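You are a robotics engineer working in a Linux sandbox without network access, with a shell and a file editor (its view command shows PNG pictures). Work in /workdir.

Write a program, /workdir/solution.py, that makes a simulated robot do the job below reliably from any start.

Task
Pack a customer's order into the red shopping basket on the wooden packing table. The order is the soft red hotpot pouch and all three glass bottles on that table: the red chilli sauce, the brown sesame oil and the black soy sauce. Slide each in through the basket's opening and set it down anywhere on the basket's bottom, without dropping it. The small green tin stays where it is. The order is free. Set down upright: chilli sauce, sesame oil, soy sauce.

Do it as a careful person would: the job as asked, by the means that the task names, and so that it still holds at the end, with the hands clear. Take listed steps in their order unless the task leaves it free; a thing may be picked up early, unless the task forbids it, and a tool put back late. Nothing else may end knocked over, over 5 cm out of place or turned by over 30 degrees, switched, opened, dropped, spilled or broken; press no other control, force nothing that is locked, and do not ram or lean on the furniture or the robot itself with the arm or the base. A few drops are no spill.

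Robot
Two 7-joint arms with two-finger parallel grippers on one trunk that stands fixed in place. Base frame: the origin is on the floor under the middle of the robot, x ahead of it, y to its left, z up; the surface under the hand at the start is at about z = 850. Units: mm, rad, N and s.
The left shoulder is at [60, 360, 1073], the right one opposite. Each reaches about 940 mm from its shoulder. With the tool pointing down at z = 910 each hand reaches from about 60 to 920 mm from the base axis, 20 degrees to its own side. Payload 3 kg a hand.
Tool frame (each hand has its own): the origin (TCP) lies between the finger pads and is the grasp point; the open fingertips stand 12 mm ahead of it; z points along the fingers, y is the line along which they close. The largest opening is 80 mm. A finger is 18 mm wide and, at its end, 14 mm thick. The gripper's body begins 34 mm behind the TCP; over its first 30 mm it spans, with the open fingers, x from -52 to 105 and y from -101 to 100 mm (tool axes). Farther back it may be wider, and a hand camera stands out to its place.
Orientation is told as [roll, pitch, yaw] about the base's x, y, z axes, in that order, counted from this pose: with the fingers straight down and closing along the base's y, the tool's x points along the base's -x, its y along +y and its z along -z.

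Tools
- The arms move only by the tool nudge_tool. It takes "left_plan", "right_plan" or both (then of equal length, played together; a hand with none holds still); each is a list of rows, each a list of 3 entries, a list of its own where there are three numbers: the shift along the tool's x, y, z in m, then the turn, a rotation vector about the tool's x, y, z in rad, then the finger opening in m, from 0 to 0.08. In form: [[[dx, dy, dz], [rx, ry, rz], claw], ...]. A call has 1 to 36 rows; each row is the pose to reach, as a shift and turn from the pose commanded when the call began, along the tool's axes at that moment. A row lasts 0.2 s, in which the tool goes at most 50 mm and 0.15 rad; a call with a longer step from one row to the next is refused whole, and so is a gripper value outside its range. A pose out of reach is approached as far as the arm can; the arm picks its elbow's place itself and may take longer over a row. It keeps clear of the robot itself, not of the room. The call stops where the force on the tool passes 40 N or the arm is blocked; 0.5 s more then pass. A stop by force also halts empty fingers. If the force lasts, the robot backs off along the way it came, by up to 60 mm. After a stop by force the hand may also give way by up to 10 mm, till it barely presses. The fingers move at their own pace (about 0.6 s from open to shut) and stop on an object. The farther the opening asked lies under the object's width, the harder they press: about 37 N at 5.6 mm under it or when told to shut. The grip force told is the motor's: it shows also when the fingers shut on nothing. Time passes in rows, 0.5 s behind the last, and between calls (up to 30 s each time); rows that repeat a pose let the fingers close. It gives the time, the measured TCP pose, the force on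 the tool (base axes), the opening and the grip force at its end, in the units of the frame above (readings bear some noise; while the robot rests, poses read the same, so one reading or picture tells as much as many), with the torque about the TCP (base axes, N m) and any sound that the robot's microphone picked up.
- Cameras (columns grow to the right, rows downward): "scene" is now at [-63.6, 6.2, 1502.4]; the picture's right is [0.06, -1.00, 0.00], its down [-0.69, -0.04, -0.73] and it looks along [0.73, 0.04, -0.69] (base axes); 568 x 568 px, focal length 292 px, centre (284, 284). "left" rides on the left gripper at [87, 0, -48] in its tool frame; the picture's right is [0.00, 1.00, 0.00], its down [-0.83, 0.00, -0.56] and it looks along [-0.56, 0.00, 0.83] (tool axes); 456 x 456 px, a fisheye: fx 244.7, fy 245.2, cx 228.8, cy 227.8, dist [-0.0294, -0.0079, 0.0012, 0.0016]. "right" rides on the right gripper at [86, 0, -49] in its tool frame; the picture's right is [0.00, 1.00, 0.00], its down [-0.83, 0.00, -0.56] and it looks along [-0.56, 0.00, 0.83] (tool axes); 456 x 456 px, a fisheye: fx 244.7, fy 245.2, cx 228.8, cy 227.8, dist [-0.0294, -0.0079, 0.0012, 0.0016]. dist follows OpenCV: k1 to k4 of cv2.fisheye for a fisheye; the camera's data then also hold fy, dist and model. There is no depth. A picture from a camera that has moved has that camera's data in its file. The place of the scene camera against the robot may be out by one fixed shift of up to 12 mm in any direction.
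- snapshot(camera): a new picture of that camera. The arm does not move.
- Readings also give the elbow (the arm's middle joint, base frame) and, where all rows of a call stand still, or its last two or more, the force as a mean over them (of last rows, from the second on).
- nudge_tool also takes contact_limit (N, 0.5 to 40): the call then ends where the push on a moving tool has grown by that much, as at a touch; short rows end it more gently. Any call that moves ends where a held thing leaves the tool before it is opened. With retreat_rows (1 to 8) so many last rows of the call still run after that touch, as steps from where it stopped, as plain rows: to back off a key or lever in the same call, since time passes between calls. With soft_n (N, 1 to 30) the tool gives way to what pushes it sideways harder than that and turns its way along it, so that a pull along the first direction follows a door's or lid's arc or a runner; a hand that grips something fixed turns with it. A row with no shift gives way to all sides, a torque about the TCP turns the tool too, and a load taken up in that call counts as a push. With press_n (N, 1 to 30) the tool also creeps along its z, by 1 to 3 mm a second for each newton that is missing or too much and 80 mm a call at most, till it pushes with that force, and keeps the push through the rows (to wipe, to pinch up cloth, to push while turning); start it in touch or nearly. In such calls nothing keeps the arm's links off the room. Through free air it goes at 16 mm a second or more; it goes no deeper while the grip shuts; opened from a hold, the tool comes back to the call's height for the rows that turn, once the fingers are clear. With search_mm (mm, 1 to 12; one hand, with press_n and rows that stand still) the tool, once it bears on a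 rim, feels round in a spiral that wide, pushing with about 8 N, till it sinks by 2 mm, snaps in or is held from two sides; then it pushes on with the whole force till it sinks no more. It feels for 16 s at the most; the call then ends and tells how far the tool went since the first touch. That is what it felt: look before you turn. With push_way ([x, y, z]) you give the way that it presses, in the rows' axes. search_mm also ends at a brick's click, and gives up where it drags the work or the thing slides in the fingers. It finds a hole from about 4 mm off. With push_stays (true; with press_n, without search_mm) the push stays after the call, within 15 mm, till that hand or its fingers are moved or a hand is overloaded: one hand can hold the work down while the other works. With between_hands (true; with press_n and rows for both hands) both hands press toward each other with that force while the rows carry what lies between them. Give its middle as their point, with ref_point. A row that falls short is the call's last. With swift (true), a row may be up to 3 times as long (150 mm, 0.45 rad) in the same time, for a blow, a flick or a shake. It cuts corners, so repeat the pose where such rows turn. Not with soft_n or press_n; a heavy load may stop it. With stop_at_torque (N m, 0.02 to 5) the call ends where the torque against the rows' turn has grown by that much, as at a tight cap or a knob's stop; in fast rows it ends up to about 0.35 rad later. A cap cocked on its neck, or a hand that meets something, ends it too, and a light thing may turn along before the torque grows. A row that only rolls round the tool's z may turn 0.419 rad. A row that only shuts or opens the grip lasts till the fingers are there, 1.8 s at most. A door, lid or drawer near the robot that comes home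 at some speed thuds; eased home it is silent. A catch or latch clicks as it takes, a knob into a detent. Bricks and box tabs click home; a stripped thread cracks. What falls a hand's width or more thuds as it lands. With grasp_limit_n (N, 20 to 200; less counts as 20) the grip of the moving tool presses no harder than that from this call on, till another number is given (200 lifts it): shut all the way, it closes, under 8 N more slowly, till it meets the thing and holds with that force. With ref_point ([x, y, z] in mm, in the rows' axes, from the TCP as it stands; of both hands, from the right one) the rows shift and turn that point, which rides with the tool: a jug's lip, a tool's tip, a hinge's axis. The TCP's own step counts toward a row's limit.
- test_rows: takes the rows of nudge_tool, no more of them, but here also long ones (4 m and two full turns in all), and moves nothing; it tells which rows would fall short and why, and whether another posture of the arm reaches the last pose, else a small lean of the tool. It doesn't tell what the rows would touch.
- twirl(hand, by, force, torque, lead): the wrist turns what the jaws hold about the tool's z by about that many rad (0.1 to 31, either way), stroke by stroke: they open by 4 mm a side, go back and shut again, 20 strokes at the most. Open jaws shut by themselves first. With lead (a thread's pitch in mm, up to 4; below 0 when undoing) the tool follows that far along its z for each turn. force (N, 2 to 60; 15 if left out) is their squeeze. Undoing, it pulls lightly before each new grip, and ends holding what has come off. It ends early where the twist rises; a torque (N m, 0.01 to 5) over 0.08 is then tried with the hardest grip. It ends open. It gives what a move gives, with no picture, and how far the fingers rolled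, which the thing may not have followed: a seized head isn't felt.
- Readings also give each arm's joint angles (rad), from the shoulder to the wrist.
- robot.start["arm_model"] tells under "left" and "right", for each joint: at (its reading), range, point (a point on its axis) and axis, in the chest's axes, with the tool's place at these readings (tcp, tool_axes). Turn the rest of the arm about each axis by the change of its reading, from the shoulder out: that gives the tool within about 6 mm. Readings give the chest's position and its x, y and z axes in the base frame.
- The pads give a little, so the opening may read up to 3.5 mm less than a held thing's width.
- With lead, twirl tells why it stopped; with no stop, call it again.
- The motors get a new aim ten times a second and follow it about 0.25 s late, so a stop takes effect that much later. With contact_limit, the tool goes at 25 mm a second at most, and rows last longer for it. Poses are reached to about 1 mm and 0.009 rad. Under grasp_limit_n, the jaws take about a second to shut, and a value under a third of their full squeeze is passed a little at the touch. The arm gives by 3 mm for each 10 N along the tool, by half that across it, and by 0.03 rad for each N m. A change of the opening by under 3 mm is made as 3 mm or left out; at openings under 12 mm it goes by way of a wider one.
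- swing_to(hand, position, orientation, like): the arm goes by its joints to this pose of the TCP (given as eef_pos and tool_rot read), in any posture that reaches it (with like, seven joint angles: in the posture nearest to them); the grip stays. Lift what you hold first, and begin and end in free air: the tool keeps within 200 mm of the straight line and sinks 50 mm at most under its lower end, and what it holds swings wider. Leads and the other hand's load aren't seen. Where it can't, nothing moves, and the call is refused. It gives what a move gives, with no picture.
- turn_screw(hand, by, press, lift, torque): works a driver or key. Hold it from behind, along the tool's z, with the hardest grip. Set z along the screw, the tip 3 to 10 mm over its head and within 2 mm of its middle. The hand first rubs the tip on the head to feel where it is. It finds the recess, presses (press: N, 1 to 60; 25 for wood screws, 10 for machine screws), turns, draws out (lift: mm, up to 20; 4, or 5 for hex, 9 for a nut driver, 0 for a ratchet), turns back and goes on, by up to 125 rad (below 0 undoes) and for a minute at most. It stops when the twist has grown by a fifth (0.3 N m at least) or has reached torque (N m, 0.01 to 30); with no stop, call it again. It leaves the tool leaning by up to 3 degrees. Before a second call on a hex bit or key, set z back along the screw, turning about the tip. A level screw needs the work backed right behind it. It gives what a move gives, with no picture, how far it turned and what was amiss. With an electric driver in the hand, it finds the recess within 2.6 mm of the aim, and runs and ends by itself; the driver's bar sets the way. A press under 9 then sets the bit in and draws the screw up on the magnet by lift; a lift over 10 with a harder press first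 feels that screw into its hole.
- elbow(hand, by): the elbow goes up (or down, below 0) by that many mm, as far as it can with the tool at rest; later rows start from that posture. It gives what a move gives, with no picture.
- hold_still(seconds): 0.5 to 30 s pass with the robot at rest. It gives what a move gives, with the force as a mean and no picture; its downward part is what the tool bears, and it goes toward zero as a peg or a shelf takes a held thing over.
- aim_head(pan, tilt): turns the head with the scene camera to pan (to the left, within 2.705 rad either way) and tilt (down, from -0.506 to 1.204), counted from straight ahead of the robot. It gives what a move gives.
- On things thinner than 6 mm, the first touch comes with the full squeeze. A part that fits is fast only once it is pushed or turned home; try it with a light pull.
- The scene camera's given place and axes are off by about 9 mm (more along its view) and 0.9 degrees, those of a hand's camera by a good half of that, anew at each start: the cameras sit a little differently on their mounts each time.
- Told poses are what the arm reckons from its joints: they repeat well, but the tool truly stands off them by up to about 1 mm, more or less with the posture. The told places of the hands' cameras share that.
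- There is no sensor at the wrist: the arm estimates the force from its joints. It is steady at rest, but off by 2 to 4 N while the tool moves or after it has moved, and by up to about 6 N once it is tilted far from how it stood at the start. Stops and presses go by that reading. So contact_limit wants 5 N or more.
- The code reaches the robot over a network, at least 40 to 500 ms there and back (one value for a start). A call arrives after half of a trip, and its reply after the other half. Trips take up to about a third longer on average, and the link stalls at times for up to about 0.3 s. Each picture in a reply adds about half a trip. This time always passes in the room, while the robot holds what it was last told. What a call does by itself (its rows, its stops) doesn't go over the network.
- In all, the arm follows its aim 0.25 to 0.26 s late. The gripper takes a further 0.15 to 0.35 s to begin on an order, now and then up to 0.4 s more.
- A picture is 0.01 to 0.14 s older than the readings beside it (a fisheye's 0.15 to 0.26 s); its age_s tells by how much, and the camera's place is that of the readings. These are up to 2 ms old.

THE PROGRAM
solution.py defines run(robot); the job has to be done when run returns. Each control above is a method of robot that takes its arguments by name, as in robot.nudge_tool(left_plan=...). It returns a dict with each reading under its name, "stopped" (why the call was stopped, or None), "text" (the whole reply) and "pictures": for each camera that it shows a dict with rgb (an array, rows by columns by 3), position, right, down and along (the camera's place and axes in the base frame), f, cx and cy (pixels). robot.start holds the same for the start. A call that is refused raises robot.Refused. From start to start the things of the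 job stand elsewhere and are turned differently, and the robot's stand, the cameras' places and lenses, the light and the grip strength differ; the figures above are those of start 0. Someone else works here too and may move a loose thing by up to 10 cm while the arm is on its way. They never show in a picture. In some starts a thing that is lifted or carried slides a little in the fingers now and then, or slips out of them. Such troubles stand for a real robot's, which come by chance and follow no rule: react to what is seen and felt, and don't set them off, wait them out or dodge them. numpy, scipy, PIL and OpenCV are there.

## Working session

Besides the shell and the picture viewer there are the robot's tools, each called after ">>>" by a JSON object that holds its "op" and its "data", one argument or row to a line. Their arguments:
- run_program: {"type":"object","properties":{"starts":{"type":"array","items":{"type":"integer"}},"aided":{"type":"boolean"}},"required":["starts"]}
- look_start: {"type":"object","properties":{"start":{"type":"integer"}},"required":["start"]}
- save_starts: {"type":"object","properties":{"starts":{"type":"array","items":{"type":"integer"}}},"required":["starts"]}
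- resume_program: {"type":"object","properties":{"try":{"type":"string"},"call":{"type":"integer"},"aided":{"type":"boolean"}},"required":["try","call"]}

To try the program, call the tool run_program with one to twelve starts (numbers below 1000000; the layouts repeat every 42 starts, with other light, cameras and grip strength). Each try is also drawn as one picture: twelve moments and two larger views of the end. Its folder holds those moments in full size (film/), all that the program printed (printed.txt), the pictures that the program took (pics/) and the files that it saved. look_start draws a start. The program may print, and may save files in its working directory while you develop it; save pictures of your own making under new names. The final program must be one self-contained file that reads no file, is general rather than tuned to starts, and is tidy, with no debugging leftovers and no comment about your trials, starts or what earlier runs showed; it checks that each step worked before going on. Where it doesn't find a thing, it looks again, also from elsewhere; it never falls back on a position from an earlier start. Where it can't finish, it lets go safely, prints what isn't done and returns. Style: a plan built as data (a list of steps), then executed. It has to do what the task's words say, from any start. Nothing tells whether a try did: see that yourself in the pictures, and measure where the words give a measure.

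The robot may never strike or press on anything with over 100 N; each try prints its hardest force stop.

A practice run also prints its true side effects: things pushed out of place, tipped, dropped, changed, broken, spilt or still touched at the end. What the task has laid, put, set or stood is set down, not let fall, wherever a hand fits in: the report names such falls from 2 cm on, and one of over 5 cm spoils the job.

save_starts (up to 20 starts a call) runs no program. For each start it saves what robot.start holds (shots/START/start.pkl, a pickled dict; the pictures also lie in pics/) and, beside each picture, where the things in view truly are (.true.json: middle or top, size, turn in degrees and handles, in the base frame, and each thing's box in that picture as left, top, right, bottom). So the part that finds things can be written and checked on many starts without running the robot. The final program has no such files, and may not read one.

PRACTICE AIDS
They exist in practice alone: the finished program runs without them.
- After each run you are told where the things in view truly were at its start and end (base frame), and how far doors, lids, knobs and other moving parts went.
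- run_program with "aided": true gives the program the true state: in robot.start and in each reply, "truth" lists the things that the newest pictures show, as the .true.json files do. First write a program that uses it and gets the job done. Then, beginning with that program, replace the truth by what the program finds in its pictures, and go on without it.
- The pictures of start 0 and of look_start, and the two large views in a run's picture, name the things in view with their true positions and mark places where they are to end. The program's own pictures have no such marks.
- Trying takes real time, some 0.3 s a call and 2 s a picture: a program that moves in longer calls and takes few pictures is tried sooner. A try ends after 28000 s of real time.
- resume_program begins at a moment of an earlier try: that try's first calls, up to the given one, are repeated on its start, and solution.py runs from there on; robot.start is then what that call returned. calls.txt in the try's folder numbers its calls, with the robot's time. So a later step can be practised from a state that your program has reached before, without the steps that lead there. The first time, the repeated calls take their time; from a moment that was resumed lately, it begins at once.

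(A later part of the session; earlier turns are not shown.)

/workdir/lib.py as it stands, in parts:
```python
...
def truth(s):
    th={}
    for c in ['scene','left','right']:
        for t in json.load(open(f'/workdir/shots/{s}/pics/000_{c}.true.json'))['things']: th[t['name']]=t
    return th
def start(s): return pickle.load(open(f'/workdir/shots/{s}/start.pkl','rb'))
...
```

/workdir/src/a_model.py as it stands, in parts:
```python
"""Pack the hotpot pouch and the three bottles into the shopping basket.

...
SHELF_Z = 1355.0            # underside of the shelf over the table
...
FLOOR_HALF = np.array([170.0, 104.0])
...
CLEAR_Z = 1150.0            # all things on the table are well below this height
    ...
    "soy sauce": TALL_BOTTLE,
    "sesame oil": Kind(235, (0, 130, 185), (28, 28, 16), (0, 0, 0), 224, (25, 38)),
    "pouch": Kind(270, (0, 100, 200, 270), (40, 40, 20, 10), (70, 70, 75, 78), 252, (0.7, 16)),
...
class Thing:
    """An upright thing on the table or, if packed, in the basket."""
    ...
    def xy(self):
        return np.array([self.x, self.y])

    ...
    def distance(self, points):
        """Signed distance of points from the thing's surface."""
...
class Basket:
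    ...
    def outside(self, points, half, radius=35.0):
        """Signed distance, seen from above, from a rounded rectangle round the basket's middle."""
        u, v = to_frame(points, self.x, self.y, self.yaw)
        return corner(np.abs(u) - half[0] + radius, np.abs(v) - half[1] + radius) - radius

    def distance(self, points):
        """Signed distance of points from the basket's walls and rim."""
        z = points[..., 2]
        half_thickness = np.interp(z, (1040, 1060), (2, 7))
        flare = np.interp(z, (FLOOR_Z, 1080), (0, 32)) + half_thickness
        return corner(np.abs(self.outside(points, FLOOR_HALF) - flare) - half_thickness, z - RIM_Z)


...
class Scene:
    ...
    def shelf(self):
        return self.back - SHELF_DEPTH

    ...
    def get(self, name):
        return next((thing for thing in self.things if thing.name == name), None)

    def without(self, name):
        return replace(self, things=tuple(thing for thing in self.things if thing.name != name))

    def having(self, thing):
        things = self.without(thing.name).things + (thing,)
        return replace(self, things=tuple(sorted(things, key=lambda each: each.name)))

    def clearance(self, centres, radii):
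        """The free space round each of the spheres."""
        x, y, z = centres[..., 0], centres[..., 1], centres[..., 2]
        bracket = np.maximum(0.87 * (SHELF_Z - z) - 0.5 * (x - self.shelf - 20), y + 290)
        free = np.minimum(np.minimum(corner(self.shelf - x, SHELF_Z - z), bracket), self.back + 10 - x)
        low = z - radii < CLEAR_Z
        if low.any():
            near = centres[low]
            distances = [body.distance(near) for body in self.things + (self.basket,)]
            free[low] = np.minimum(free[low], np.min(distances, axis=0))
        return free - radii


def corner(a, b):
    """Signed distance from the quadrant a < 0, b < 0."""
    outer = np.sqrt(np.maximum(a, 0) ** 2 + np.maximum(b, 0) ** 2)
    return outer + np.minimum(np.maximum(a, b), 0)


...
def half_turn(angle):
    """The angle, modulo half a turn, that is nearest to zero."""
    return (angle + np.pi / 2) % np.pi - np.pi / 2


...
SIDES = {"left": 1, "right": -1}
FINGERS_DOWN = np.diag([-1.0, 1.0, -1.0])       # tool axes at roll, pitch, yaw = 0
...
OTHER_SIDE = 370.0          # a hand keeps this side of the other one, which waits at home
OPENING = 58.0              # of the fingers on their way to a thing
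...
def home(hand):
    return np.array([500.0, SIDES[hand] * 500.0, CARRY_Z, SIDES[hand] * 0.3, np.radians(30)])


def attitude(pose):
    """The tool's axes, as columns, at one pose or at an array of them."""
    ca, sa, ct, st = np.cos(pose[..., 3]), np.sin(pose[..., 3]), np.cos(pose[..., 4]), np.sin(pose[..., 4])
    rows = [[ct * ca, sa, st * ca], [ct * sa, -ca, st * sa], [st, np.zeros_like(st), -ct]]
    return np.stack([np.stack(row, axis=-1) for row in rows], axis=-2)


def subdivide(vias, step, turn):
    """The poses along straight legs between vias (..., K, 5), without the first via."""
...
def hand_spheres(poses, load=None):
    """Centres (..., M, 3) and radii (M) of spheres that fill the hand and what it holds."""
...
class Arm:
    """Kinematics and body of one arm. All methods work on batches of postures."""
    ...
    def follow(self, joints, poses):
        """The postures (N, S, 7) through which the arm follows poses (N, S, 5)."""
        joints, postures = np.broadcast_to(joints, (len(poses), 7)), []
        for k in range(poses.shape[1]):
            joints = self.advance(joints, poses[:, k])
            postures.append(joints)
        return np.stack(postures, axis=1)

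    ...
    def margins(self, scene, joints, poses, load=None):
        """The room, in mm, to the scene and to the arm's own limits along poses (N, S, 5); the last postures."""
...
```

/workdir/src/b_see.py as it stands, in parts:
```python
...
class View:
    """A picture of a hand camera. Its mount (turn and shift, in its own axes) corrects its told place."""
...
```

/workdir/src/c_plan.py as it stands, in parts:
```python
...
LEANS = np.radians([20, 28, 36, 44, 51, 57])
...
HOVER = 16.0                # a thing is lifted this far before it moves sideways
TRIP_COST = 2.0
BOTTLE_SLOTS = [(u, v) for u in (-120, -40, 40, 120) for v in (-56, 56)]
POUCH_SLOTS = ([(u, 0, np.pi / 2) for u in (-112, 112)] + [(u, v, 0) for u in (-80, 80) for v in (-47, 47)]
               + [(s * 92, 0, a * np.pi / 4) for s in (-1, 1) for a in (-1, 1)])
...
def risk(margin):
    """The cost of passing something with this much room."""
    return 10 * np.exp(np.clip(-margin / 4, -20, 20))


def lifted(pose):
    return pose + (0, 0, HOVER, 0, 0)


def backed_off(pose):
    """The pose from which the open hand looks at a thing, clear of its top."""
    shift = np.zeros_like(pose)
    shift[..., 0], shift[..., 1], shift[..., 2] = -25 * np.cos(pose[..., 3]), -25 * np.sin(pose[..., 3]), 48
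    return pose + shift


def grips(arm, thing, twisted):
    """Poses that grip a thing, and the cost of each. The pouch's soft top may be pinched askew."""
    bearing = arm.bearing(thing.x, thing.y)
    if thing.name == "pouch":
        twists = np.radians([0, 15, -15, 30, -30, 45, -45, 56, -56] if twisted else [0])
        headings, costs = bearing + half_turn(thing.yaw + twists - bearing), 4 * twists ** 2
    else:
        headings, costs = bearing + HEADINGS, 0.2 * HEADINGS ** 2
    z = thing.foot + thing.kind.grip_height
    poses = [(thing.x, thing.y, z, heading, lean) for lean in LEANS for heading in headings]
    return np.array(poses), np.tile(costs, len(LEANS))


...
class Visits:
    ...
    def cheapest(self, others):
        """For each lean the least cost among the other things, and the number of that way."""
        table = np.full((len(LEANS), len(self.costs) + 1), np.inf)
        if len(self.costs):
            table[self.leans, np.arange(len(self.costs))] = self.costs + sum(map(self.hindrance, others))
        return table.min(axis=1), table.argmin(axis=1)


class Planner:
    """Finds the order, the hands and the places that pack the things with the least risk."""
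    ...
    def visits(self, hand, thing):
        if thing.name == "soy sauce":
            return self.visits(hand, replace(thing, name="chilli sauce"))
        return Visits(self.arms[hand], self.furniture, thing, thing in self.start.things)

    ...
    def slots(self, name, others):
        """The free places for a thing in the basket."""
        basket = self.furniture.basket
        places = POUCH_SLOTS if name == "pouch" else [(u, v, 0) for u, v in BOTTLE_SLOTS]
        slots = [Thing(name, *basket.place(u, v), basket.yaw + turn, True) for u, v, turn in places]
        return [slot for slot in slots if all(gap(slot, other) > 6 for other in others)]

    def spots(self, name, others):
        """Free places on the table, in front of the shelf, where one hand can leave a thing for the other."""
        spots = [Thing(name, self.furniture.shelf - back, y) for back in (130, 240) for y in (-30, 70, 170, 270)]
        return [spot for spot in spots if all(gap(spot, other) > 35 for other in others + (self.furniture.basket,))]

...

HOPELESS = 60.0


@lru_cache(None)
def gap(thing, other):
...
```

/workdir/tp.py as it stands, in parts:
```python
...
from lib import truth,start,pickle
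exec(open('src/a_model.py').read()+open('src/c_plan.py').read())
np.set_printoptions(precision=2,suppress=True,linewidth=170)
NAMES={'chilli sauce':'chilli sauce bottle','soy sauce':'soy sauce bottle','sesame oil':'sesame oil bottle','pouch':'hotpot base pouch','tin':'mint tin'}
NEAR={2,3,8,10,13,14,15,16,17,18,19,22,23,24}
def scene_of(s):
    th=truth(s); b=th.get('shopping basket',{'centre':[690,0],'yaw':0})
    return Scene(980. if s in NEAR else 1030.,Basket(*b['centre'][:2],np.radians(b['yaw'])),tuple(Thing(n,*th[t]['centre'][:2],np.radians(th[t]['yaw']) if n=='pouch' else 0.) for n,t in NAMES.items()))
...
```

```bash
cd /workdir && cat > dbg.py <<'E'
from tp import *
np.set_printoptions(precision=1,suppress=True,linewidth=170)
def why(arm,scene,q,poses,load=None):
    class S:
        def clearance(s,c,r):
            s.c,s.r=c,r; return scene.clearance(c,r)
    sp=S(); m,qe=arm.margins(sp,q,poses[None],load); m=m[0]; k=m.argmin(); c=sp.c[k]
    d={t.name[:3]:t.distance(c)-sp.r for t in scene.things}; d['bas']=scene.basket.distance(c)-sp.r
    d['shelf']=corner(scene.shelf-c[:,0],SHELF_Z-c[:,2])-sp.r; d['wall']=scene.back+10-c[:,0]-sp.r
    d['other']=arm.side*c[:,1]-sp.r+OTHER_SIDE
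    return '%.0f@%d/%d '%(m[k],k,len(m))+str(poses[k,:3].round())+' '.join('%s:%.0f#%d'%(n,v.min(),v.argmin()) for n,v in d.items() if v.min()<14)+' q'+str(arm.follow(q,poses[None])[0,k])
if __name__=='__main__':
  for s in map(int,sys.argv[1:]):
    sc=scene_of(s); P=Planner(arms,sc); t=sc.get('pouch'); tin=(sc.get('tin'),)
    f=lambda th,o=tin:' '.join(h[0]+str(np.minimum(P.visits(h,th).cheapest(o)[0],99)) for h in SIDES)
    print('==',s,sc.basket,sc.shelf,t.xy,round(np.degrees(t.yaw)),f(t))
    for th in P.slots('pouch',tin)+P.spots('pouch',tin): print(th.xy.round(),round(np.degrees(half_turn(th.yaw))),f(th))
E
python3 dbg.py 5 8 18
```

```text
== 5 Basket(x=716.0, y=-242.0, yaw=np.float64(1.4486232791552935)) 770.0 [783. 187.] -179 l[0.4 0.  0.  0.  0.1 0.1] r[99.  99.  99.   1.6  0.5  0.4]
[ 702. -353.] -7 l[99. 99. 99. 99. 99. 99.] r[99. 99. 99. 99. 99. 99.]
[ 730. -131.] -7 l[99.  99.  99.   2.1  0.3  0.1] r[3.3 1.7 0.1 0.1 0.1 0.1]
[ 753. -327.] 83 l[99. 99. 99. 99. 99. 99.] r[99. 99. 99. 99. 99. 99.]
[ 660. -316.] 83 l[99. 99. 99. 99. 99. 99.] r[99. 99. 99. 99. 99. 99.]
[ 772. -168.] 83 l[99. 99. 99. 99. 99. 99.] r[99. 99. 99. 99. 99. 99.]
[ 679. -157.] 83 l[99. 99. 99. 99. 99. 99.] r[99. 99. 99. 99. 99. 99.]
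[ 705. -333.] 38 l[99. 99. 99. 99. 99. 99.] r[99. 99. 99. 99. 99. 99.]
[ 705. -333.] -52 l[99. 99. 99. 99. 99. 99.] r[99. 99. 99. 99. 99. 99.]
[ 727. -151.] 38 l[99. 99. 99. 99. 99. 99.] r[ 2.6 99.  99.  99.  99.  99. ]
[ 727. -151.] -52 l[99.  99.   8.4  0.3  0.4 99. ] r[0.8 0.3 0.  0.  0.  0. ]
[640.  70.] 0 l[ 0.1  0.1  0.2 99.  99.   5.1] r[99.   1.   0.1  0.   0.   0. ]
[640. 170.] 0 l[ 0.   0.1  0.4 99.  99.  99. ] r[99.  99.  99.  99.   0.3  0. ]
[640. 270.] 0 l[ 0.   0.   0.1  3.5 99.  99. ] r[99. 99. 99. 99. 99. 99.]
[530.  70.] 0 l[0.  0.1 0.1 0.4 0.4 0.3] r[0.1 0.1 0.7 0.6 0.2 0.1]
[530. 170.] 0 l[0.  0.  0.1 0.2 0.5 0.6] r[99.   2.4 99.   0.   0.   0. ]
[530. 270.] 0 l[0.1 0.1 0.1 0.1 0.1 0.3] r[99. 99. 99. 99. 99. 99.]
== 8 Basket(x=703.0, y=-258.0, yaw=np.float64(-2.2165681500327987)) 720.0 [737. 200.] 0 l[1.  0.  0.  0.1 0.2 0.1] r[99.   6.8  1.4  0.3  0.1  0. ]
[ 770. -169.] -37 l[99. 99. 99. 99. 99. 99.] r[99. 99. 99. 99. 99. 99.]
[ 636. -347.] -37 l[99. 99. 99. 99. 99. 99.] r[99. 99. 99. 99. 99. 99.]
[ 714. -166.] 53 l[99. 99. 99. 99. 99. 99.] r[99. 99. 99. 99. 99. 99.]
[ 789. -222.] 53 l[99. 99. 99. 99. 99. 99.] r[99. 99. 99. 99. 99. 99.]
[ 617. -294.] 53 l[99. 99. 99. 99. 99. 99.] r[99. 99. 99. 99. 99. 99.]
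[ 692. -350.] 53 l[99. 99. 99. 99. 99. 99.] r[99. 99. 99. 99. 99. 99.]
[ 758. -185.] 8 l[99. 99. 99. 99. 99. 99.] r[99. 99. 99. 99. 99. 99.]
[ 758. -185.] -82 l[99. 99. 99. 99. 99. 99.] r[99. 99. 99. 99. 99. 99.]
[ 648. -331.] 8 l[99. 99. 99. 99. 99. 99.] r[99. 99. 99. 99. 99. 99.]
[ 648. -331.] -82 l[99. 99. 99. 99. 99. 99.] r[99. 99. 99. 99. 99. 99.]
[590.  70.] 0 l[0.  0.1 1.3 8.1 1.4 0.3] r[0.5 0.1 0.  0.1 0.1 0.1]
[590. 170.] 0 l[0.  0.  0.2 1.6 3.8 1.5] r[99.  99.  11.9  0.1  0.   0. ]
[590. 270.] 0 l[0.  0.  0.1 0.2 3.2 5.4] r[99. 99. 99. 99. 99. 99.]
[480. -30.] 0 l[0.1 0.2 0.2 0.2 0.1 0.1] r[0.  0.  0.1 0.2 0.2 0.1]
[480.  70.] 0 l[0.  0.  0.1 0.1 0.2 0.2] r[ 0.2 99.   1.2  0.2  0.1  0.1]
[480. 170.] 0 l[0.1 0.1 0.1 0.1 0.1 0.3] r[2.7 0.1 0.  0.1 0.  0. ]
[480. 270.] 0 l[0.1 0.1 0.1 0.4 2.1 7.9] r[99. 99. 99. 99. 99. 99.]
== 18 Basket(x=655.0, y=-369.0, yaw=np.float64(-3.12413936106985)) 720.0 [700.  -6.] 0 l[0. 0. 0. 0. 0. 0.] r[0. 0. 0. 0. 0. 0.]
[ 767. -367.] -89 l[99. 99. 99. 99. 99. 99.] r[99. 99. 99. 99. 99. 99.]
[ 543. -371.] -89 l[99. 99. 99. 99. 99. 99.] r[99. 99. 99. 99. 99. 99.]
[ 734. -321.] 1 l[99. 99. 99. 99. 99. 99.] r[99. 99. 99. 99. 99. 99.]
[ 736. -415.] 1 l[99. 99. 99. 99. 99. 99.] r[99. 99. 99. 99. 99. 99.]
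[ 574. -323.] 1 l[99. 99. 99. 99. 99. 99.] r[99. 99. 99. 99. 99. 99.]
[ 576. -417.] 1 l[99. 99. 99. 99. 99. 99.] r[99. 99. 99. 99. 99. 99.]
[ 747. -367.] -44 l[99. 99. 99. 99. 99. 99.] r[99. 99. 99. 99. 99. 99.]
[ 747. -367.] 46 l[99. 99. 99. 99. 99. 99.] r[99. 99. 99. 99. 99. 99.]
[ 563. -371.] -44 l[99. 99. 99. 99. 99. 99.] r[99. 99. 99. 99. 99. 99.]
[ 563. -371.] 46 l[99. 99. 99. 99. 99. 99.] r[99. 99. 99. 99. 99. 99.]
[590. -30.] 0 l[0.1 0.1 0.1 0.4 1.6 0.1] r[ 0.1  0.1  1.5 99.   1.   0.2]
[590.  70.] 0 l[0.  0.1 1.3 8.1 1.4 0.3] r[0.5 0.1 0.  0.1 0.1 0.1]
[590. 170.] 0 l[0.  0.  0.2 1.6 3.8 1.5] r[99.  99.  11.9  0.1  0.   0. ]
[480. -30.] 0 l[0.1 0.2 0.2 0.2 0.1 0.1] r[0.  0.  0.1 0.2 0.2 0.1]
[480.  70.] 0 l[0.  0.  0.1 0.1 0.2 0.2] r[ 0.2 99.   1.2  0.2  0.1  0.1]
[480. 170.] 0 l[0.1 0.1 0.1 0.1 0.1 0.3] r[2.7 0.1 0.  0.1 0.  0. ]
```

```bash
cd /workdir && python3 - <<'E'
s=open('src/a_model.py').read()
s=s.replace('''        bracket = np.maximum(0.87 * (SHELF_Z - z) - 0.5 * (x - self.shelf - 20), y + 290)
''','''        bracket = np.maximum(0.87 * np.maximum(SHELF_Z - z, 0) - 0.5 * (x - self.shelf - 20), y + 290)
        bracket = np.maximum(bracket, self.shelf - x)
''')
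open('src/a_model.py','w').write(s)
E
(timeout 500 python3 tp.py $(seq 0 14) > p0.txt &  timeout 500 python3 tp.py $(seq 15 29) > p1.txt; wait); cat p0.txt p1.txt
```

```text
0 cost 17.3 6s R pou l57 h43>-54 (804,-199) | L ses* l20 h5>-32 (530,70) | R ses l20 h42>2 (714,-334) | L chi* l28 h-10>-27 (640,70) | R chi l36 h37>11 (648,-243) | L soy* l28 h1>-27 (640,70) | R soy l36 h37>-2 (649,-381)
1 cost 8.9 5s R chi l44 h49>10 (812,-221) | L soy l44 h4>-21 (699,-108) | L ses l28 h-2>-35 (643,-52) | L pou l44 h0>-45 (598,-153)
2 cost 9.6 7s R pou l57 h2>-59 (723,-325) | R chi l20 h44>1 (582,-348) | L soy l51 h2>-48 (609,-239) | L ses l28 h10>-51 (531,-220)
3 cost 10.6 7s L soy l44 h7>-36 (783,-172) | L ses l36 h74>-53 (682,-123) | R chi l36 h53>16 (647,-194) | R pou l57 h-0>-71 (640,-338)
4 cost 12.7 6s R chi l36 h32>-4 (761,-411) | L pou* l57 h1>-0 (530,-30) | R pou l20 h0>-77 (651,-396) | L soy l51 h8>-58 (725,-255) | L ses l36 h-12>-31 (597,-203)
5 cost 10.1 6s R pou l57 h16>-52 (705,-333) | R chi l28 h44>12 (776,-209) | L soy l44 h-13>-49 (786,-130) | L ses l36 h15>-53 (675,-116)
6 cost 10.0 6s R chi l44 h54>11 (853,-202) | L ses l44 h17>-33 (822,-128) | L soy l44 h3>-54 (719,-172) | L pou l57 h-2>23 (711,-10)
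7 cost 13.9 7s R chi l28 h39>-4 (809,-409) | R pou l57 h43>-77 (755,-216) | L ses* l20 h2>-32 (530,70) | R ses l20 h42>0 (681,-357) | L soy l44 h-1>-44 (645,-201)
8 cost 10.9 7s R pou l57 h15>-37 (770,-169) | R ses l20 h57>3 (724,-324) | R chi l28 h43>-3 (676,-388) | L soy* l20 h-3>-29 (590,70) | R soy l28 h39>-11 (586,-320)
9 cost 9.0 7s R chi l28 h26>7 (528,-305) | R pou l20 h-0>6 (578,-403) | R ses l28 h44>-32 (778,-391) | R soy l36 h50>-9 (766,-280)
10 cost 9.4 6s R ses l36 h53>-5 (748,-238) | R chi l51 h60>7 (685,-288) | R pou l44 h0>-52 (531,-337) | L soy l36 h-7>-39 (679,-150)
11 cost 9.9 7s R ses l51 h52>-46 (858,-336) | R pou l51 h0>-7 (831,-229) | R chi l51 h56>4 (699,-317) | L soy l44 h3>-44 (634,-196)
12 cost 13.8 6s R pou l57 h17>-44 (787,-197) | R chi l28 h37>4 (585,-325) | L ses* l20 h5>-32 (530,70) | R ses l20 h42>1 (721,-346) | L soy* l36 h-8>-34 (640,-30) | R soy l28 h30>-19 (666,-403)
13 cost 9.8 7s R ses l57 h51>-21 (793,-242) | R chi l20 h45>8 (720,-273) | L soy l44 h-7>-26 (676,-170) | L pou l57 h76>-22 (576,-273)
14 cost 9.2 8s L soy l28 h9>-25 (752,42) | R ses l36 h55>26 (734,-36) | L pou l51 h74>-13 (645,-171) | L chi l28 h-3>-33 (624,-10)
15 cost 8.5 5s R chi l36 h45>17 (663,-176) | R ses l44 h56>10 (646,-255) | R pou l44 h0>-57 (564,-372) | L soy l28 h1>-46 (553,-153)
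16 cost 10.2 7s R ses l51 h63>2 (822,-330) | R chi l28 h36>-5 (758,-422) | L soy l44 h5>-58 (691,-238) | R pou l20 h0>-35 (600,-300)
17 cost 9.8 6s R soy l44 h38>5 (639,-314) | R chi l28 h48>7 (501,-308) | L ses l36 h-7>-66 (550,-245) | L pou l51 h-0>-38 (688,-160)
18 cost 9.1 6s R chi l20 h36>-21 (696,-424) | R pou l28 h0>1 (734,-321) | R ses l20 h34>5 (534,-315) | R soy l20 h49>-23 (536,-427)
19 cost 8.7 6s R chi l28 h47>24 (556,-143) | L ses l44 h-13>-59 (667,-225) | R pou l44 h0>-1 (608,-376) | L soy l36 h-1>-40 (668,-145)
20 cost 8.4 7s L soy l36 h8>-29 (810,-56) | L ses l36 h6>-35 (650,-56) | L pou l36 h0>0 (770,47) | L chi l20 h-9>-31 (570,56)
21 cost 9.1 6s R chi l51 h54>12 (855,-194) | L soy l44 h12>-37 (712,-124) | L ses l28 h24>-38 (640,-89) | L pou l51 h-0>-26 (630,-199)
22 cost 8.8 7s R ses l28 h51>12 (697,-228) | R chi l36 h46>5 (670,-303) | L pou l36 h-0>-20 (696,-66) | L soy l36 h-9>-61 (592,-189)
23 cost 8.9 6s R pou l57 h0>-71 (739,-294) | L soy l44 h6>-43 (645,-186) | L ses l28 h-5>-45 (573,-151) | R chi l20 h55>-2 (524,-252)
24 cost 8.8 4s R chi l36 h37>20 (660,-143) | L ses l20 h-3>-45 (549,-127) | R pou l57 h0>-53 (575,-345) | L soy l36 h23>-50 (538,-207)
25 cost 73.3 4s R chi l51 h29>-32 (861,-130) | L ses l44 h3>-27 (861,-50) | L soy l44 h3>-31 (749,-50)
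26 cost 8.5 6s R soy l36 h55>-23 (746,-455) | R ses l44 h46>-43 (746,-295) | R chi l20 h27>14 (634,-215) | R pou l36 h0>-90 (643,-415)
27 cost 9.9 7s L pou l51 h-1>-58 (719,-223) | L ses l44 h12>-47 (804,-107) | L soy l36 h6>-27 (822,-29) | R chi l36 h43>29 (712,-3)
28 cost 10.6 7s R chi l28 h43>9 (805,-241) | R ses l36 h48>3 (786,-319) | L soy* l57 h-2>-40 (530,-30) | R soy l20 h35>6 (677,-292) | R pou l36 h-0>-59 (700,-433)
29 cost 8.5 7s L soy l44 h9>-26 (827,-15) | L chi l28 h-10>-20 (807,95) | L ses l36 h35>-33 (669,-43) | L pou l20 h0>10 (612,51)
```

```bash
cd /workdir && python3 - <<'E'
s=open('src/c_plan.py').read()
s=s.replace('''    shift = np.zeros_like(pose)
    shift[..., 0], shift[..., 1], shift[..., 2] = -25 * np.cos(pose[..., 3]), -25 * np.sin(pose[..., 3]), 48
    return pose + shift
''','''    pose = pose.copy()
    pose[..., 0] -= 30 * np.cos(pose[..., 3])
    pose[..., 1] -= 30 * np.sin(pose[..., 3])
    pose[..., 2] = CLEAR_Z
    return pose
''')
s=s.replace('''    return np.array(poses), np.tile(costs, len(LEANS))
''','''    lean_costs = (3 if thing.name == "pouch" else 0.7) * (LEANS - 0.55) ** 2
    return np.array(poses), np.add.outer(lean_costs, costs).ravel()
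''')
s=s.replace('''

HOPELESS = 60.0
''','').replace('TRIP_COST = 2.0\n','TRIP_COST = 2.0\nHOPELESS = 60.0             # the cost of leaving a thing unpacked\n')
s+='''

def roomiest(arm, scene, joints, vias, load=None):
    """Shift the inner vias of a path until it has the most room. Gives the path and its least margin."""
    random, vias = np.random.default_rng(0), np.array(vias)
    inner, lowest = np.arange(1, len(vias) - 1), min(vias[0, 2], vias[-1, 2])
    scale = np.array([1, 1, 1, 0.005, 0 if load else 0.004])
    for spread in (40, 30, 20, 20, 12, 12, 8, 5):
        paths = np.tile(vias, (1 + 10 * len(inner), 1, 1))
        shifts = spread * scale * random.normal(size=(len(paths) - 1, 5)) * (random.random((len(paths) - 1, 5)) < 0.6)
        paths[np.arange(1, len(paths)), np.repeat(inner, 10)] += shifts
        paths[..., 2] = np.maximum(paths[..., 2], lowest)
        margins, _ = arm.margins(scene, joints, subdivide(paths, 22, 0.1), load)
        legs = np.diff(paths, axis=1) * (1, 1, 1, 150, 150)
        costs = (risk(margins) + 0.2 * risk(margins / 3)).sum(axis=1) + 0.002 * np.linalg.norm(legs, axis=2).sum(axis=1)
        vias, margin = paths[costs.argmin()], margins[costs.argmin()].min()
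    return vias, margin


def way_home(hand, shelf, pose):
    """A first guess at vias that lead the empty hand from a pose out from under the shelf and home."""
    centres, radii = hand_spheres(pose)
    knee = pose - (max((centres[:, 0] + radii).max() + 25 - shelf, 0), 0, 0, 0, 0)
    top = np.r_[knee[:2], max(knee[2], 1290), knee[3:]]
    return np.array([pose, knee, top, (top + home(hand)) / 2 - (20, 0, 0, 0, 0), home(hand)])
'''
open('src/c_plan.py','w').write(s)
E
cat > src/d_act.py <<'E'


# ------------------------------------------------------------------ moving

class Surprise(Exception):
    """The room is not as the plan assumed."""


class Hand:
    """One arm of the robot: its last readings and the pose that it was last told."""

    def __init__(self, robot, name):
        self.robot, self.name, self.reply = robot, name, robot.start
        self.arm = Arm(name, robot.start["arm_model"][name], np.array(robot.start["chest position"]))
        self.mount, self.opening = np.zeros(6), 80.0
        self.position, self.axes = self.measured()

    def reading(self, key):
        return np.array(self.reply[f"{self.name}_{key}"], float)

    def measured(self):
        return self.reading("eef_pos"), Rotation.from_euler("xyz", self.reading("tool_rot")).as_matrix() @ FINGERS_DOWN

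    @property
    def joints(self):
        return self.reading("joint angles")

    @property
    def pose(self):
        return np.r_[self.position, np.arctan2(self.axes[0, 1], -self.axes[1, 1]),
                     np.arctan2(self.axes[2, 0], -self.axes[2, 2])]

    def send(self, poses, **options):
        """Play poses as rows. Tells why the call was stopped, or None."""
        axes = attitude(poses)
        shifts = (poses[:, :3] - self.position) @ self.axes / 1000
        turns = Rotation.from_matrix(self.axes.T @ axes).as_rotvec()
        rows = [[shift.tolist(), turn.tolist(), self.opening / 1000] for shift, turn in zip(shifts, turns)]
        self.reply = self.robot.nudge_tool(**{f"{self.name}_plan": rows}, **options)
        self.position, self.axes = poses[-1, :3], axes[-1]
        stopped = self.reply["stopped"]
        if stopped or np.linalg.norm(self.reading("eef_pos") - self.position) > 8:
            self.position, self.axes = self.measured()
            return stopped or "short of its aim"
        return None

    def move(self, vias, pace=30.0):
        """Go through the vias, easing in and out of each leg. pace is the mean length of a row."""
        for via in vias:
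            first, leg = self.pose, via - self.pose
            length = max(np.linalg.norm(leg[:3]), 340 * np.abs(leg[3:]).sum())
            if length < 0.5:
                continue
            count = int(max(length / pace + 1, np.sqrt(length / pace * 5), 2))
            poses = first + leg * (1 - np.cos(np.linspace(0, np.pi, count + 1)[1:, None])) / 2
            for part in np.array_split(poses, (count + 35) // 36):
                stopped = self.send(part)
                if stopped:
                    raise Surprise(f"the {self.name} arm was stopped: {stopped}")

    def set_fingers(self, opening):
        self.opening = opening
        self.send(np.tile(self.pose, (5, 1)))

    def swing_home(self):
        """Take up the home posture, from free air in front of the shelf."""
        pose = home(self.name)
        orientation = Rotation.from_matrix(attitude(pose) @ FINGERS_DOWN.T).as_euler("xyz")
        self.reply = self.robot.swing_to(hand=self.name, position=pose[:3].tolist(), orientation=orientation.tolist(),
                                         like=self.arm.home_joints.tolist())
        self.position, self.axes = pose[:3], attitude(pose)

    def look(self):
        return View(self.name, self.robot.snapshot(camera=self.name)["pictures"][self.name], self.mount)
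E
cat > src/dev_log.py <<'E'


import pickle, time, traceback
def out(*a): print(*a, file=open('out.txt', 'a'))
np.set_printoptions(precision=2, suppress=True, linewidth=170)
class Logged:
    def __init__(s, robot): s.r, s.start, s.Refused, s.log, s.truth = robot, robot.start, robot.Refused, [], {}; s.n = 0; s.see(robot.start)
    def see(s, r):
        tr = r.get('truth') or []
        if isinstance(tr, dict): tr = tr.get('things', [])
        for t in tr:
            o = s.truth.get(t['name'])
            if o and 'tilt' in t and (np.linalg.norm(np.subtract(o['centre'], t['centre'])) > 1.5 or o['tilt'] != t['tilt']): out('   T', t['name'][:10], t['centre'], t['yaw'], 'tilt', t['tilt'])
            s.truth[t['name']] = t
    def __getattr__(s, name):
        def call(**kw):
            r = getattr(s.r, name)(**kw); s.n += 1
            s.log.append((name, kw, r))
            h = kw.get('hand') or ('left' if 'left_plan' in kw else 'right' if 'right_plan' in kw else None)
            if h and h + '_eef_pos' in r: out(s.n, name[:5], h[0], r[h + '_eef_pos'], 'F', r[h + '_force'], 'gap', r[h + '_finger_gap'], r[h + '_grasp_force'], 'q', np.array(r[h + '_joint angles']), r['clock'], r['stopped'] or '', *[l for l in r['text'].split('\n') if 'short' in l or 'sound' in l or 'heard' in l])
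            else: out(s.n, name, kw)
            s.see(r)
            return r
        return call
    def save(s): pickle.dump((s.start, s.log), open('log.pkl', 'wb'))
_run = run
def run(robot):
    r = Logged(robot)
    try: _run(r)
    except Exception: out(traceback.format_exc()); print(traceback.format_exc()[-600:])
    finally: r.save()
E
cat > src/x_aided.py <<'E'

NAMES={'chilli sauce':'chilli sauce bottle','soy sauce':'soy sauce bottle','sesame oil':'sesame oil bottle','pouch':'hotpot base pouch','tin':'mint tin'}
def true_scene(robot):
    th=robot.truth; b=th['shopping basket']; basket=Basket(*b['centre'][:2],np.radians(b['yaw']))
    back=[t['centre'][0] for n,t in th.items() if 'carton' in n and t['centre'][2]>1400][0]+130
    things=[Thing(n,*th[t]['centre'][:2],np.radians(th[t]['yaw']) if n=='pouch' else 0.,bool(basket.outside(np.array(th[t]['centre']),FLOOR_HALF)<0)) for n,t in NAMES.items()]
    if any(th[t]['tilt']>12 for t in NAMES.values()): raise RuntimeError('tipped')
    return Scene(back,basket,tuple(things))
def same(a,b): return all(np.linalg.norm(t.xy-b.get(t.name).xy)<9 for t in a.things) and np.hypot(a.basket.x-b.basket.x,a.basket.y-b.basket.y)<5
def go(hand,scene,vias,load=None):
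    vias,m=roomiest(hand.arm,scene,hand.joints,vias,load)
    out('path margin %.1f'%m,hand.arm.margins(scene,hand.joints,subdivide(vias[None],22,.1),load)[1])
    if m<0: raise RuntimeError('no room')
    hand.move(vias[1:],22 if load else 30)
def go_home(hand,scene):
    go(hand,scene,way_home(hand.name,scene.shelf,hand.pose))
    if np.abs(hand.joints-hand.arm.home_joints).max()>.15: hand.swing_home()
def run(robot):
    hands={h:Hand(robot,h) for h in SIDES}
    for h in hands.values():
        p=h.pose; p[3]=np.pi
        R=h.axes.T; rows=[[(R@(q-h.position)/1000).tolist(),[0,0,0],.058] for q in subdivide(np.array([np.r_[v,0,0] for v in (h.position,[p[0]-10,p[1],1270],[480,SIDES[h.name]*330,1330])]),40,1)[:,:3]]
        h.reply=robot.nudge_tool(**{h.name+'_plan':rows}); h.opening=OPENING
    for h in hands.values(): h.swing_home()
    robot.snapshot(camera='scene')
    for attempt in range(4):
        scene=true_scene(robot)
        cost,plan=Planner({n:h.arm for n,h in hands.items()},scene).plan(scene)
        try:
            for trip in plan:
                hand=hands[trip.hand]; grip,release=trip.way_out[0].copy(),trip.way_in[0]
                out('TRIP',trip.hand,trip.thing,trip.goal,grip,release)
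                go(hand,scene,way_home(hand.name,scene.shelf,backed_off(grip))[::-1])
                hand.look(); now=true_scene(robot)
                if not same(scene,now): raise Surprise('moved')
                grip[:2]=now.get(trip.thing.name).xy
                hand.move([grip],12); hand.set_fingers(0); hand.move([lifted(grip)],6); hand.look()
                go(hand,scene.without(trip.thing.name),[lifted(grip),*trip.way_out[2:],(trip.way_out[3]+trip.way_in[3])/2,*trip.way_in[:0:-1]],trip.thing.kind)
                hand.look()
                hand.send(subdivide(np.array([lifted(release),release-(0,0,8,0,0)]),3,1),contact_limit=5)
                hand.set_fingers(OPENING); hand.move([backed_off(release)],12); hand.look()
                scene=scene.having(trip.goal)
                go_home(hand,scene)
            return
        except Surprise as e:
            out('SURPRISE',e); print(e); hand.look(); robot.snapshot(camera='scene')
            hand.set_fingers(OPENING)
            if hand.pose[2]<CLEAR_Z: hand.move([backed_off(hand.pose)],12)
            go_home(hand,true_scene(robot)); robot.snapshot(camera='scene')
E
cat src/a_model.py src/b_see.py src/c_plan.py src/d_act.py src/x_aided.py src/dev_log.py > solution.py; python3 -c "import solution"
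```

```text
(no output)
```

>>> {"op": "run_program", "data": {
  "starts": [0,1,2,3],
  "aided": true
}}

```text
start 0: the program ran to its end; ended at 48 s after 17 calls; force stops 0; side effects: none; picture: runs/008_start0/film.png
truly, at the start (base frame, mm): chilli sauce bottle middle [661.0, 257.0, 975.0], turned -90.0 degrees; basket top [713.0, -265.0, 854.0], turned -144.0 degrees; sesame oil bottle middle [452.0, 391.0, 968.0], turned 90.0 degrees; hotpot base pouch middle [843.0, 110.0, 985.0], turned -92.0 degrees; soy sauce bottle middle [765.0, 375.0, 975.0], turned 176.0 degrees; shopping basket right handle middle [583.0, -361.0, 1084.0], turned to 90.0 degrees (shut 90.0, open -12.0); shopping basket middle [713.0, -265.0, 965.0], turned -144.0 degrees; shopping basket left handle middle [844.0, -171.0, 1084.0], turned to 90.0 degrees (shut 90.0, open -12.0); mint tin middle [570.0, 452.0, 883.0], turned 0.0 degrees; small dark soy carton middle [900.0, -200.0, 1470.0], turned -91.0 degrees; small noodle carton middle [900.0, 360.0, 1470.0], turned -86.0 degrees
truly, at the end (base frame, mm): chilli sauce bottle middle [661.0, 257.0, 975.0], turned -90.0 degrees; sesame oil bottle middle [452.0, 391.0, 968.0], turned 90.0 degrees; hotpot base pouch middle [846.0, 110.0, 984.0]; soy sauce bottle middle [765.0, 375.0, 975.0], turned 176.0 degrees; shopping basket left handle middle [844.0, -171.0, 1084.0], turned to 90.0 degrees (shut 90.0, open -12.0); small vinegar carton middle [900.0, 80.0, 1470.0], turned -91.0 degrees; shopping basket middle [713.0, -265.0, 965.0], turned -144.0 degrees; small noodle carton middle [900.0, 360.0, 1470.0], turned -86.0 degrees; small cooking wine carton middle [900.0, 640.0, 1470.0], turned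 -89.0 degrees; small dark soy carton middle [900.0, -200.0, 1470.0], turned -91.0 degrees
truly, parts that move: shopping basket right handle turns from 90 (shut) to -12 (open) degrees: 90 at the start, 90 to 90 on the way, 90 at the end; shopping basket left handle turns from 90 (shut) to -12 (open) degrees: 90 at the start, 90 to 90 on the way, 90 at the end
the right arm was stopped: stopped in row 3 (right hand): the held thing left the tool; the commanded pose is now the measured one
 above exception, another exception occurred:

Traceback (most recent call last):
  File "solution.py", line 765, in run
    try: _run(r)
         ~~~~^^^
  File "solution.py", line 736, in run
    go_home(hand,true_scene(robot)); robot.snapshot(camera='scene')
                 ~~~~~~~~~~^^^^^^^
  File "solution.py", line 693, in true_scene
    things=[Thing(n,*th[t]['centre'][:2],np.radians(th[t]['yaw']) if n=='pouch' else 0.,bool(basket.outside(np.array(th[t]['centre']),FLOOR_HALF)<0)) for n,t in NAMES.items()]
                                                    ~~~~~^^^^^^^
KeyError: 'yaw'

start 1: the program ran to its end; ended at 211 s after 99 calls; force stops 0; side effects: none; picture: runs/008_start1/film.png
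truly, at the start (base frame, mm): chilli sauce bottle middle [564.0, 223.0, 975.0], turned 179.0 degrees; basket top [688.0, -176.0, 854.0], turned -45.0 degrees; sesame oil bottle middle [513.0, 343.0, 968.0], turned 91.0 degrees; hotpot base pouch middle [890.0, 150.0, 985.0], turned 0.0 degrees; soy sauce bottle middle [897.0, 414.0, 975.0], turned -10.0 degrees; shopping basket left handle middle [575.0, -60.0, 1084.0], turned to 90.0 degrees (shut 90.0, open -12.0); shopping basket middle [688.0, -176.0, 965.0], turned -45.0 degrees; shopping basket right handle middle [803.0, -290.0, 1084.0], turned to 90.0 degrees (shut 90.0, open -12.0); mint tin middle [710.0, 450.0, 883.0], turned 0.0 degrees; packing table third bay top drawer middle [596.0, -171.0, 706.0], slid to 0.0 (shut 0.0, open 336.0)
truly, at the end (base frame, mm): chilli sauce bottle middle [732.0, -300.0, 979.0], turned 135.0 degrees; basket top [688.0, -176.0, 854.0], turned -45.0 degrees; sesame oil bottle middle [641.0, -52.0, 971.0], turned 30.0 degrees; hotpot base pouch middle [606.0, -145.0, 988.0]; soy sauce bottle middle [758.0, -164.0, 979.0], turned -51.0 degrees; small cooking wine carton middle [900.0, 590.0, 1470.0], turned -89.0 degrees
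truly, parts that move: shopping basket left handle turns from 90 (shut) to -12 (open) degrees: 90 at the start, 90 to 90 on the way, 90 at the end; shopping basket right handle turns from 90 (shut) to -12 (open) degrees: 90 at the start, 90 to 90 on the way, 90 at the end; packing table third bay top drawer slides from 0 (shut) to 336 (open) mm: 0 at the start, 0 to 0 on the way, 0 at the end

start 2: the program ran to its end; ended at 68 s after 34 calls; force stops 0; side effects: none; picture: runs/008_start2/film.png
truly, at the start (base frame, mm): chilli sauce bottle middle [512.0, 71.0, 975.0], turned 0.0 degrees; basket top [634.0, -303.0, 854.0], turned 166.0 degrees; sesame oil bottle middle [607.0, 460.0, 968.0], turned -7.0 degrees; hotpot base pouch middle [675.0, 221.0, 985.0], turned 2.0 degrees; soy sauce bottle middle [708.0, 386.0, 975.0], turned -21.0 degrees; shopping basket right handle middle [477.0, -264.0, 1084.0], turned to 90.0 degrees (shut 90.0, open -12.0); shopping basket middle [634.0, -303.0, 965.0], turned 166.0 degrees; shopping basket left handle middle [791.0, -344.0, 1084.0], turned to 90.0 degrees (shut 90.0, open -12.0); mint tin middle [520.0, 506.0, 883.0], turned 0.0 degrees; small dark soy carton middle [850.0, -250.0, 1470.0], turned -91.0 degrees
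truly, at the end (base frame, mm): chilli sauce bottle middle [512.0, 71.0, 975.0], turned 0.0 degrees; basket top [634.0, -303.0, 854.0], turned 166.0 degrees; sesame oil bottle middle [607.0, 460.0, 968.0], turned -7.0 degrees; hotpot base pouch middle [725.0, -315.0, 989.0]; soy sauce bottle middle [708.0, 386.0, 975.0], turned -21.0 degrees; shopping basket right handle middle [477.0, -264.0, 1084.0], turned to 90.0 degrees (shut 90.0, open -12.0); small cooking wine carton middle [850.0, 590.0, 1470.0], turned -89.0 degrees; small noodle carton middle [850.0, 310.0, 1470.0], turned -86.0 degrees; shopping basket middle [634.0, -303.0, 965.0], turned 166.0 degrees
truly, parts that move: shopping basket right handle turns from 90 (shut) to -12 (open) degrees: 90 at the start, 90 to 90 on the way, 90 at the end; shopping basket left handle turns from 90 (shut) to -12 (open) degrees: 90 at the start, 90 to 90 on the way, 90 at the end
Traceback (most recent call last):
  File "solution.py", line 765, in run
    try: _run(r)
         ~~~~^^^
  File "solution.py", line 721, in run
    hand.look(); now=true_scene(robot)
                     ~~~~~~~~~~^^^^^^^
  File "solution.py", line 693, in true_scene
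    things=[Thing(n,*th[t]['centre'][:2],np.radians(th[t]['yaw']) if n=='pouch' else 0.,bool(basket.outside(np.array(th[t]['centre']),FLOOR_HALF)<0)) for n,t in NAMES.items()]
                                                    ~~~~~^^^^^^^
KeyError: 'yaw'

start 3: the program ran to its end; ended at 188 s after 100 calls; force stops 0; side effects: none; picture: runs/008_start3/film.png
truly, at the start (base frame, mm): chilli sauce bottle middle [520.0, 255.0, 975.0], turned 0.0 degrees; basket top [680.0, -255.0, 854.0], turned 64.0 degrees; sesame oil bottle middle [427.0, 536.0, 968.0], turned 90.0 degrees; hotpot base pouch middle [684.0, 219.0, 985.0], turned -180.0 degrees; soy sauce bottle middle [697.0, 437.0, 975.0], turned 70.0 degrees; shopping basket left handle middle [609.0, -400.0, 1084.0], turned to 90.0 degrees (shut 90.0, open -12.0); shopping basket right handle middle [749.0, -109.0, 1084.0], turned to 90.0 degrees (shut 90.0, open -12.0); shopping basket middle [680.0, -255.0, 965.0], turned 64.0 degrees; mint tin middle [520.0, 555.0, 883.0], turned 0.0 degrees
truly, at the end (base frame, mm): chilli sauce bottle middle [648.0, -197.0, 979.0], turned -38.0 degrees; basket top [680.0, -255.0, 854.0], turned 64.0 degrees; sesame oil bottle middle [682.0, -121.0, 971.0], turned -35.0 degrees; hotpot base pouch middle [638.0, -347.0, 988.0]; soy sauce bottle middle [784.0, -172.0, 979.0], turned 29.0 degrees; shopping basket left handle middle [609.0, -400.0, 1084.0], turned to 90.0 degrees (shut 90.0, open -12.0); small cooking wine carton middle [850.0, 590.0, 1470.0], turned -89.0 degrees; small noodle carton middle [850.0, 310.0, 1470.0], turned -86.0 degrees; small dark soy carton middle [850.0, -250.0, 1470.0], turned -91.0 degrees
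truly, parts that move: shopping basket left handle turns from 90 (shut) to -12 (open) degrees: 90 at the start, 90 to 90 on the way, 90 at the end; shopping basket right handle turns from 90 (shut) to -12 (open) degrees: 90 at the start, 90 to 90 on the way, 90 at the end; packing table third bay top drawer slides from 0 (shut) to 336 (open) mm: 0 at the start, 0 to 0 on the way, 0 at the end
```

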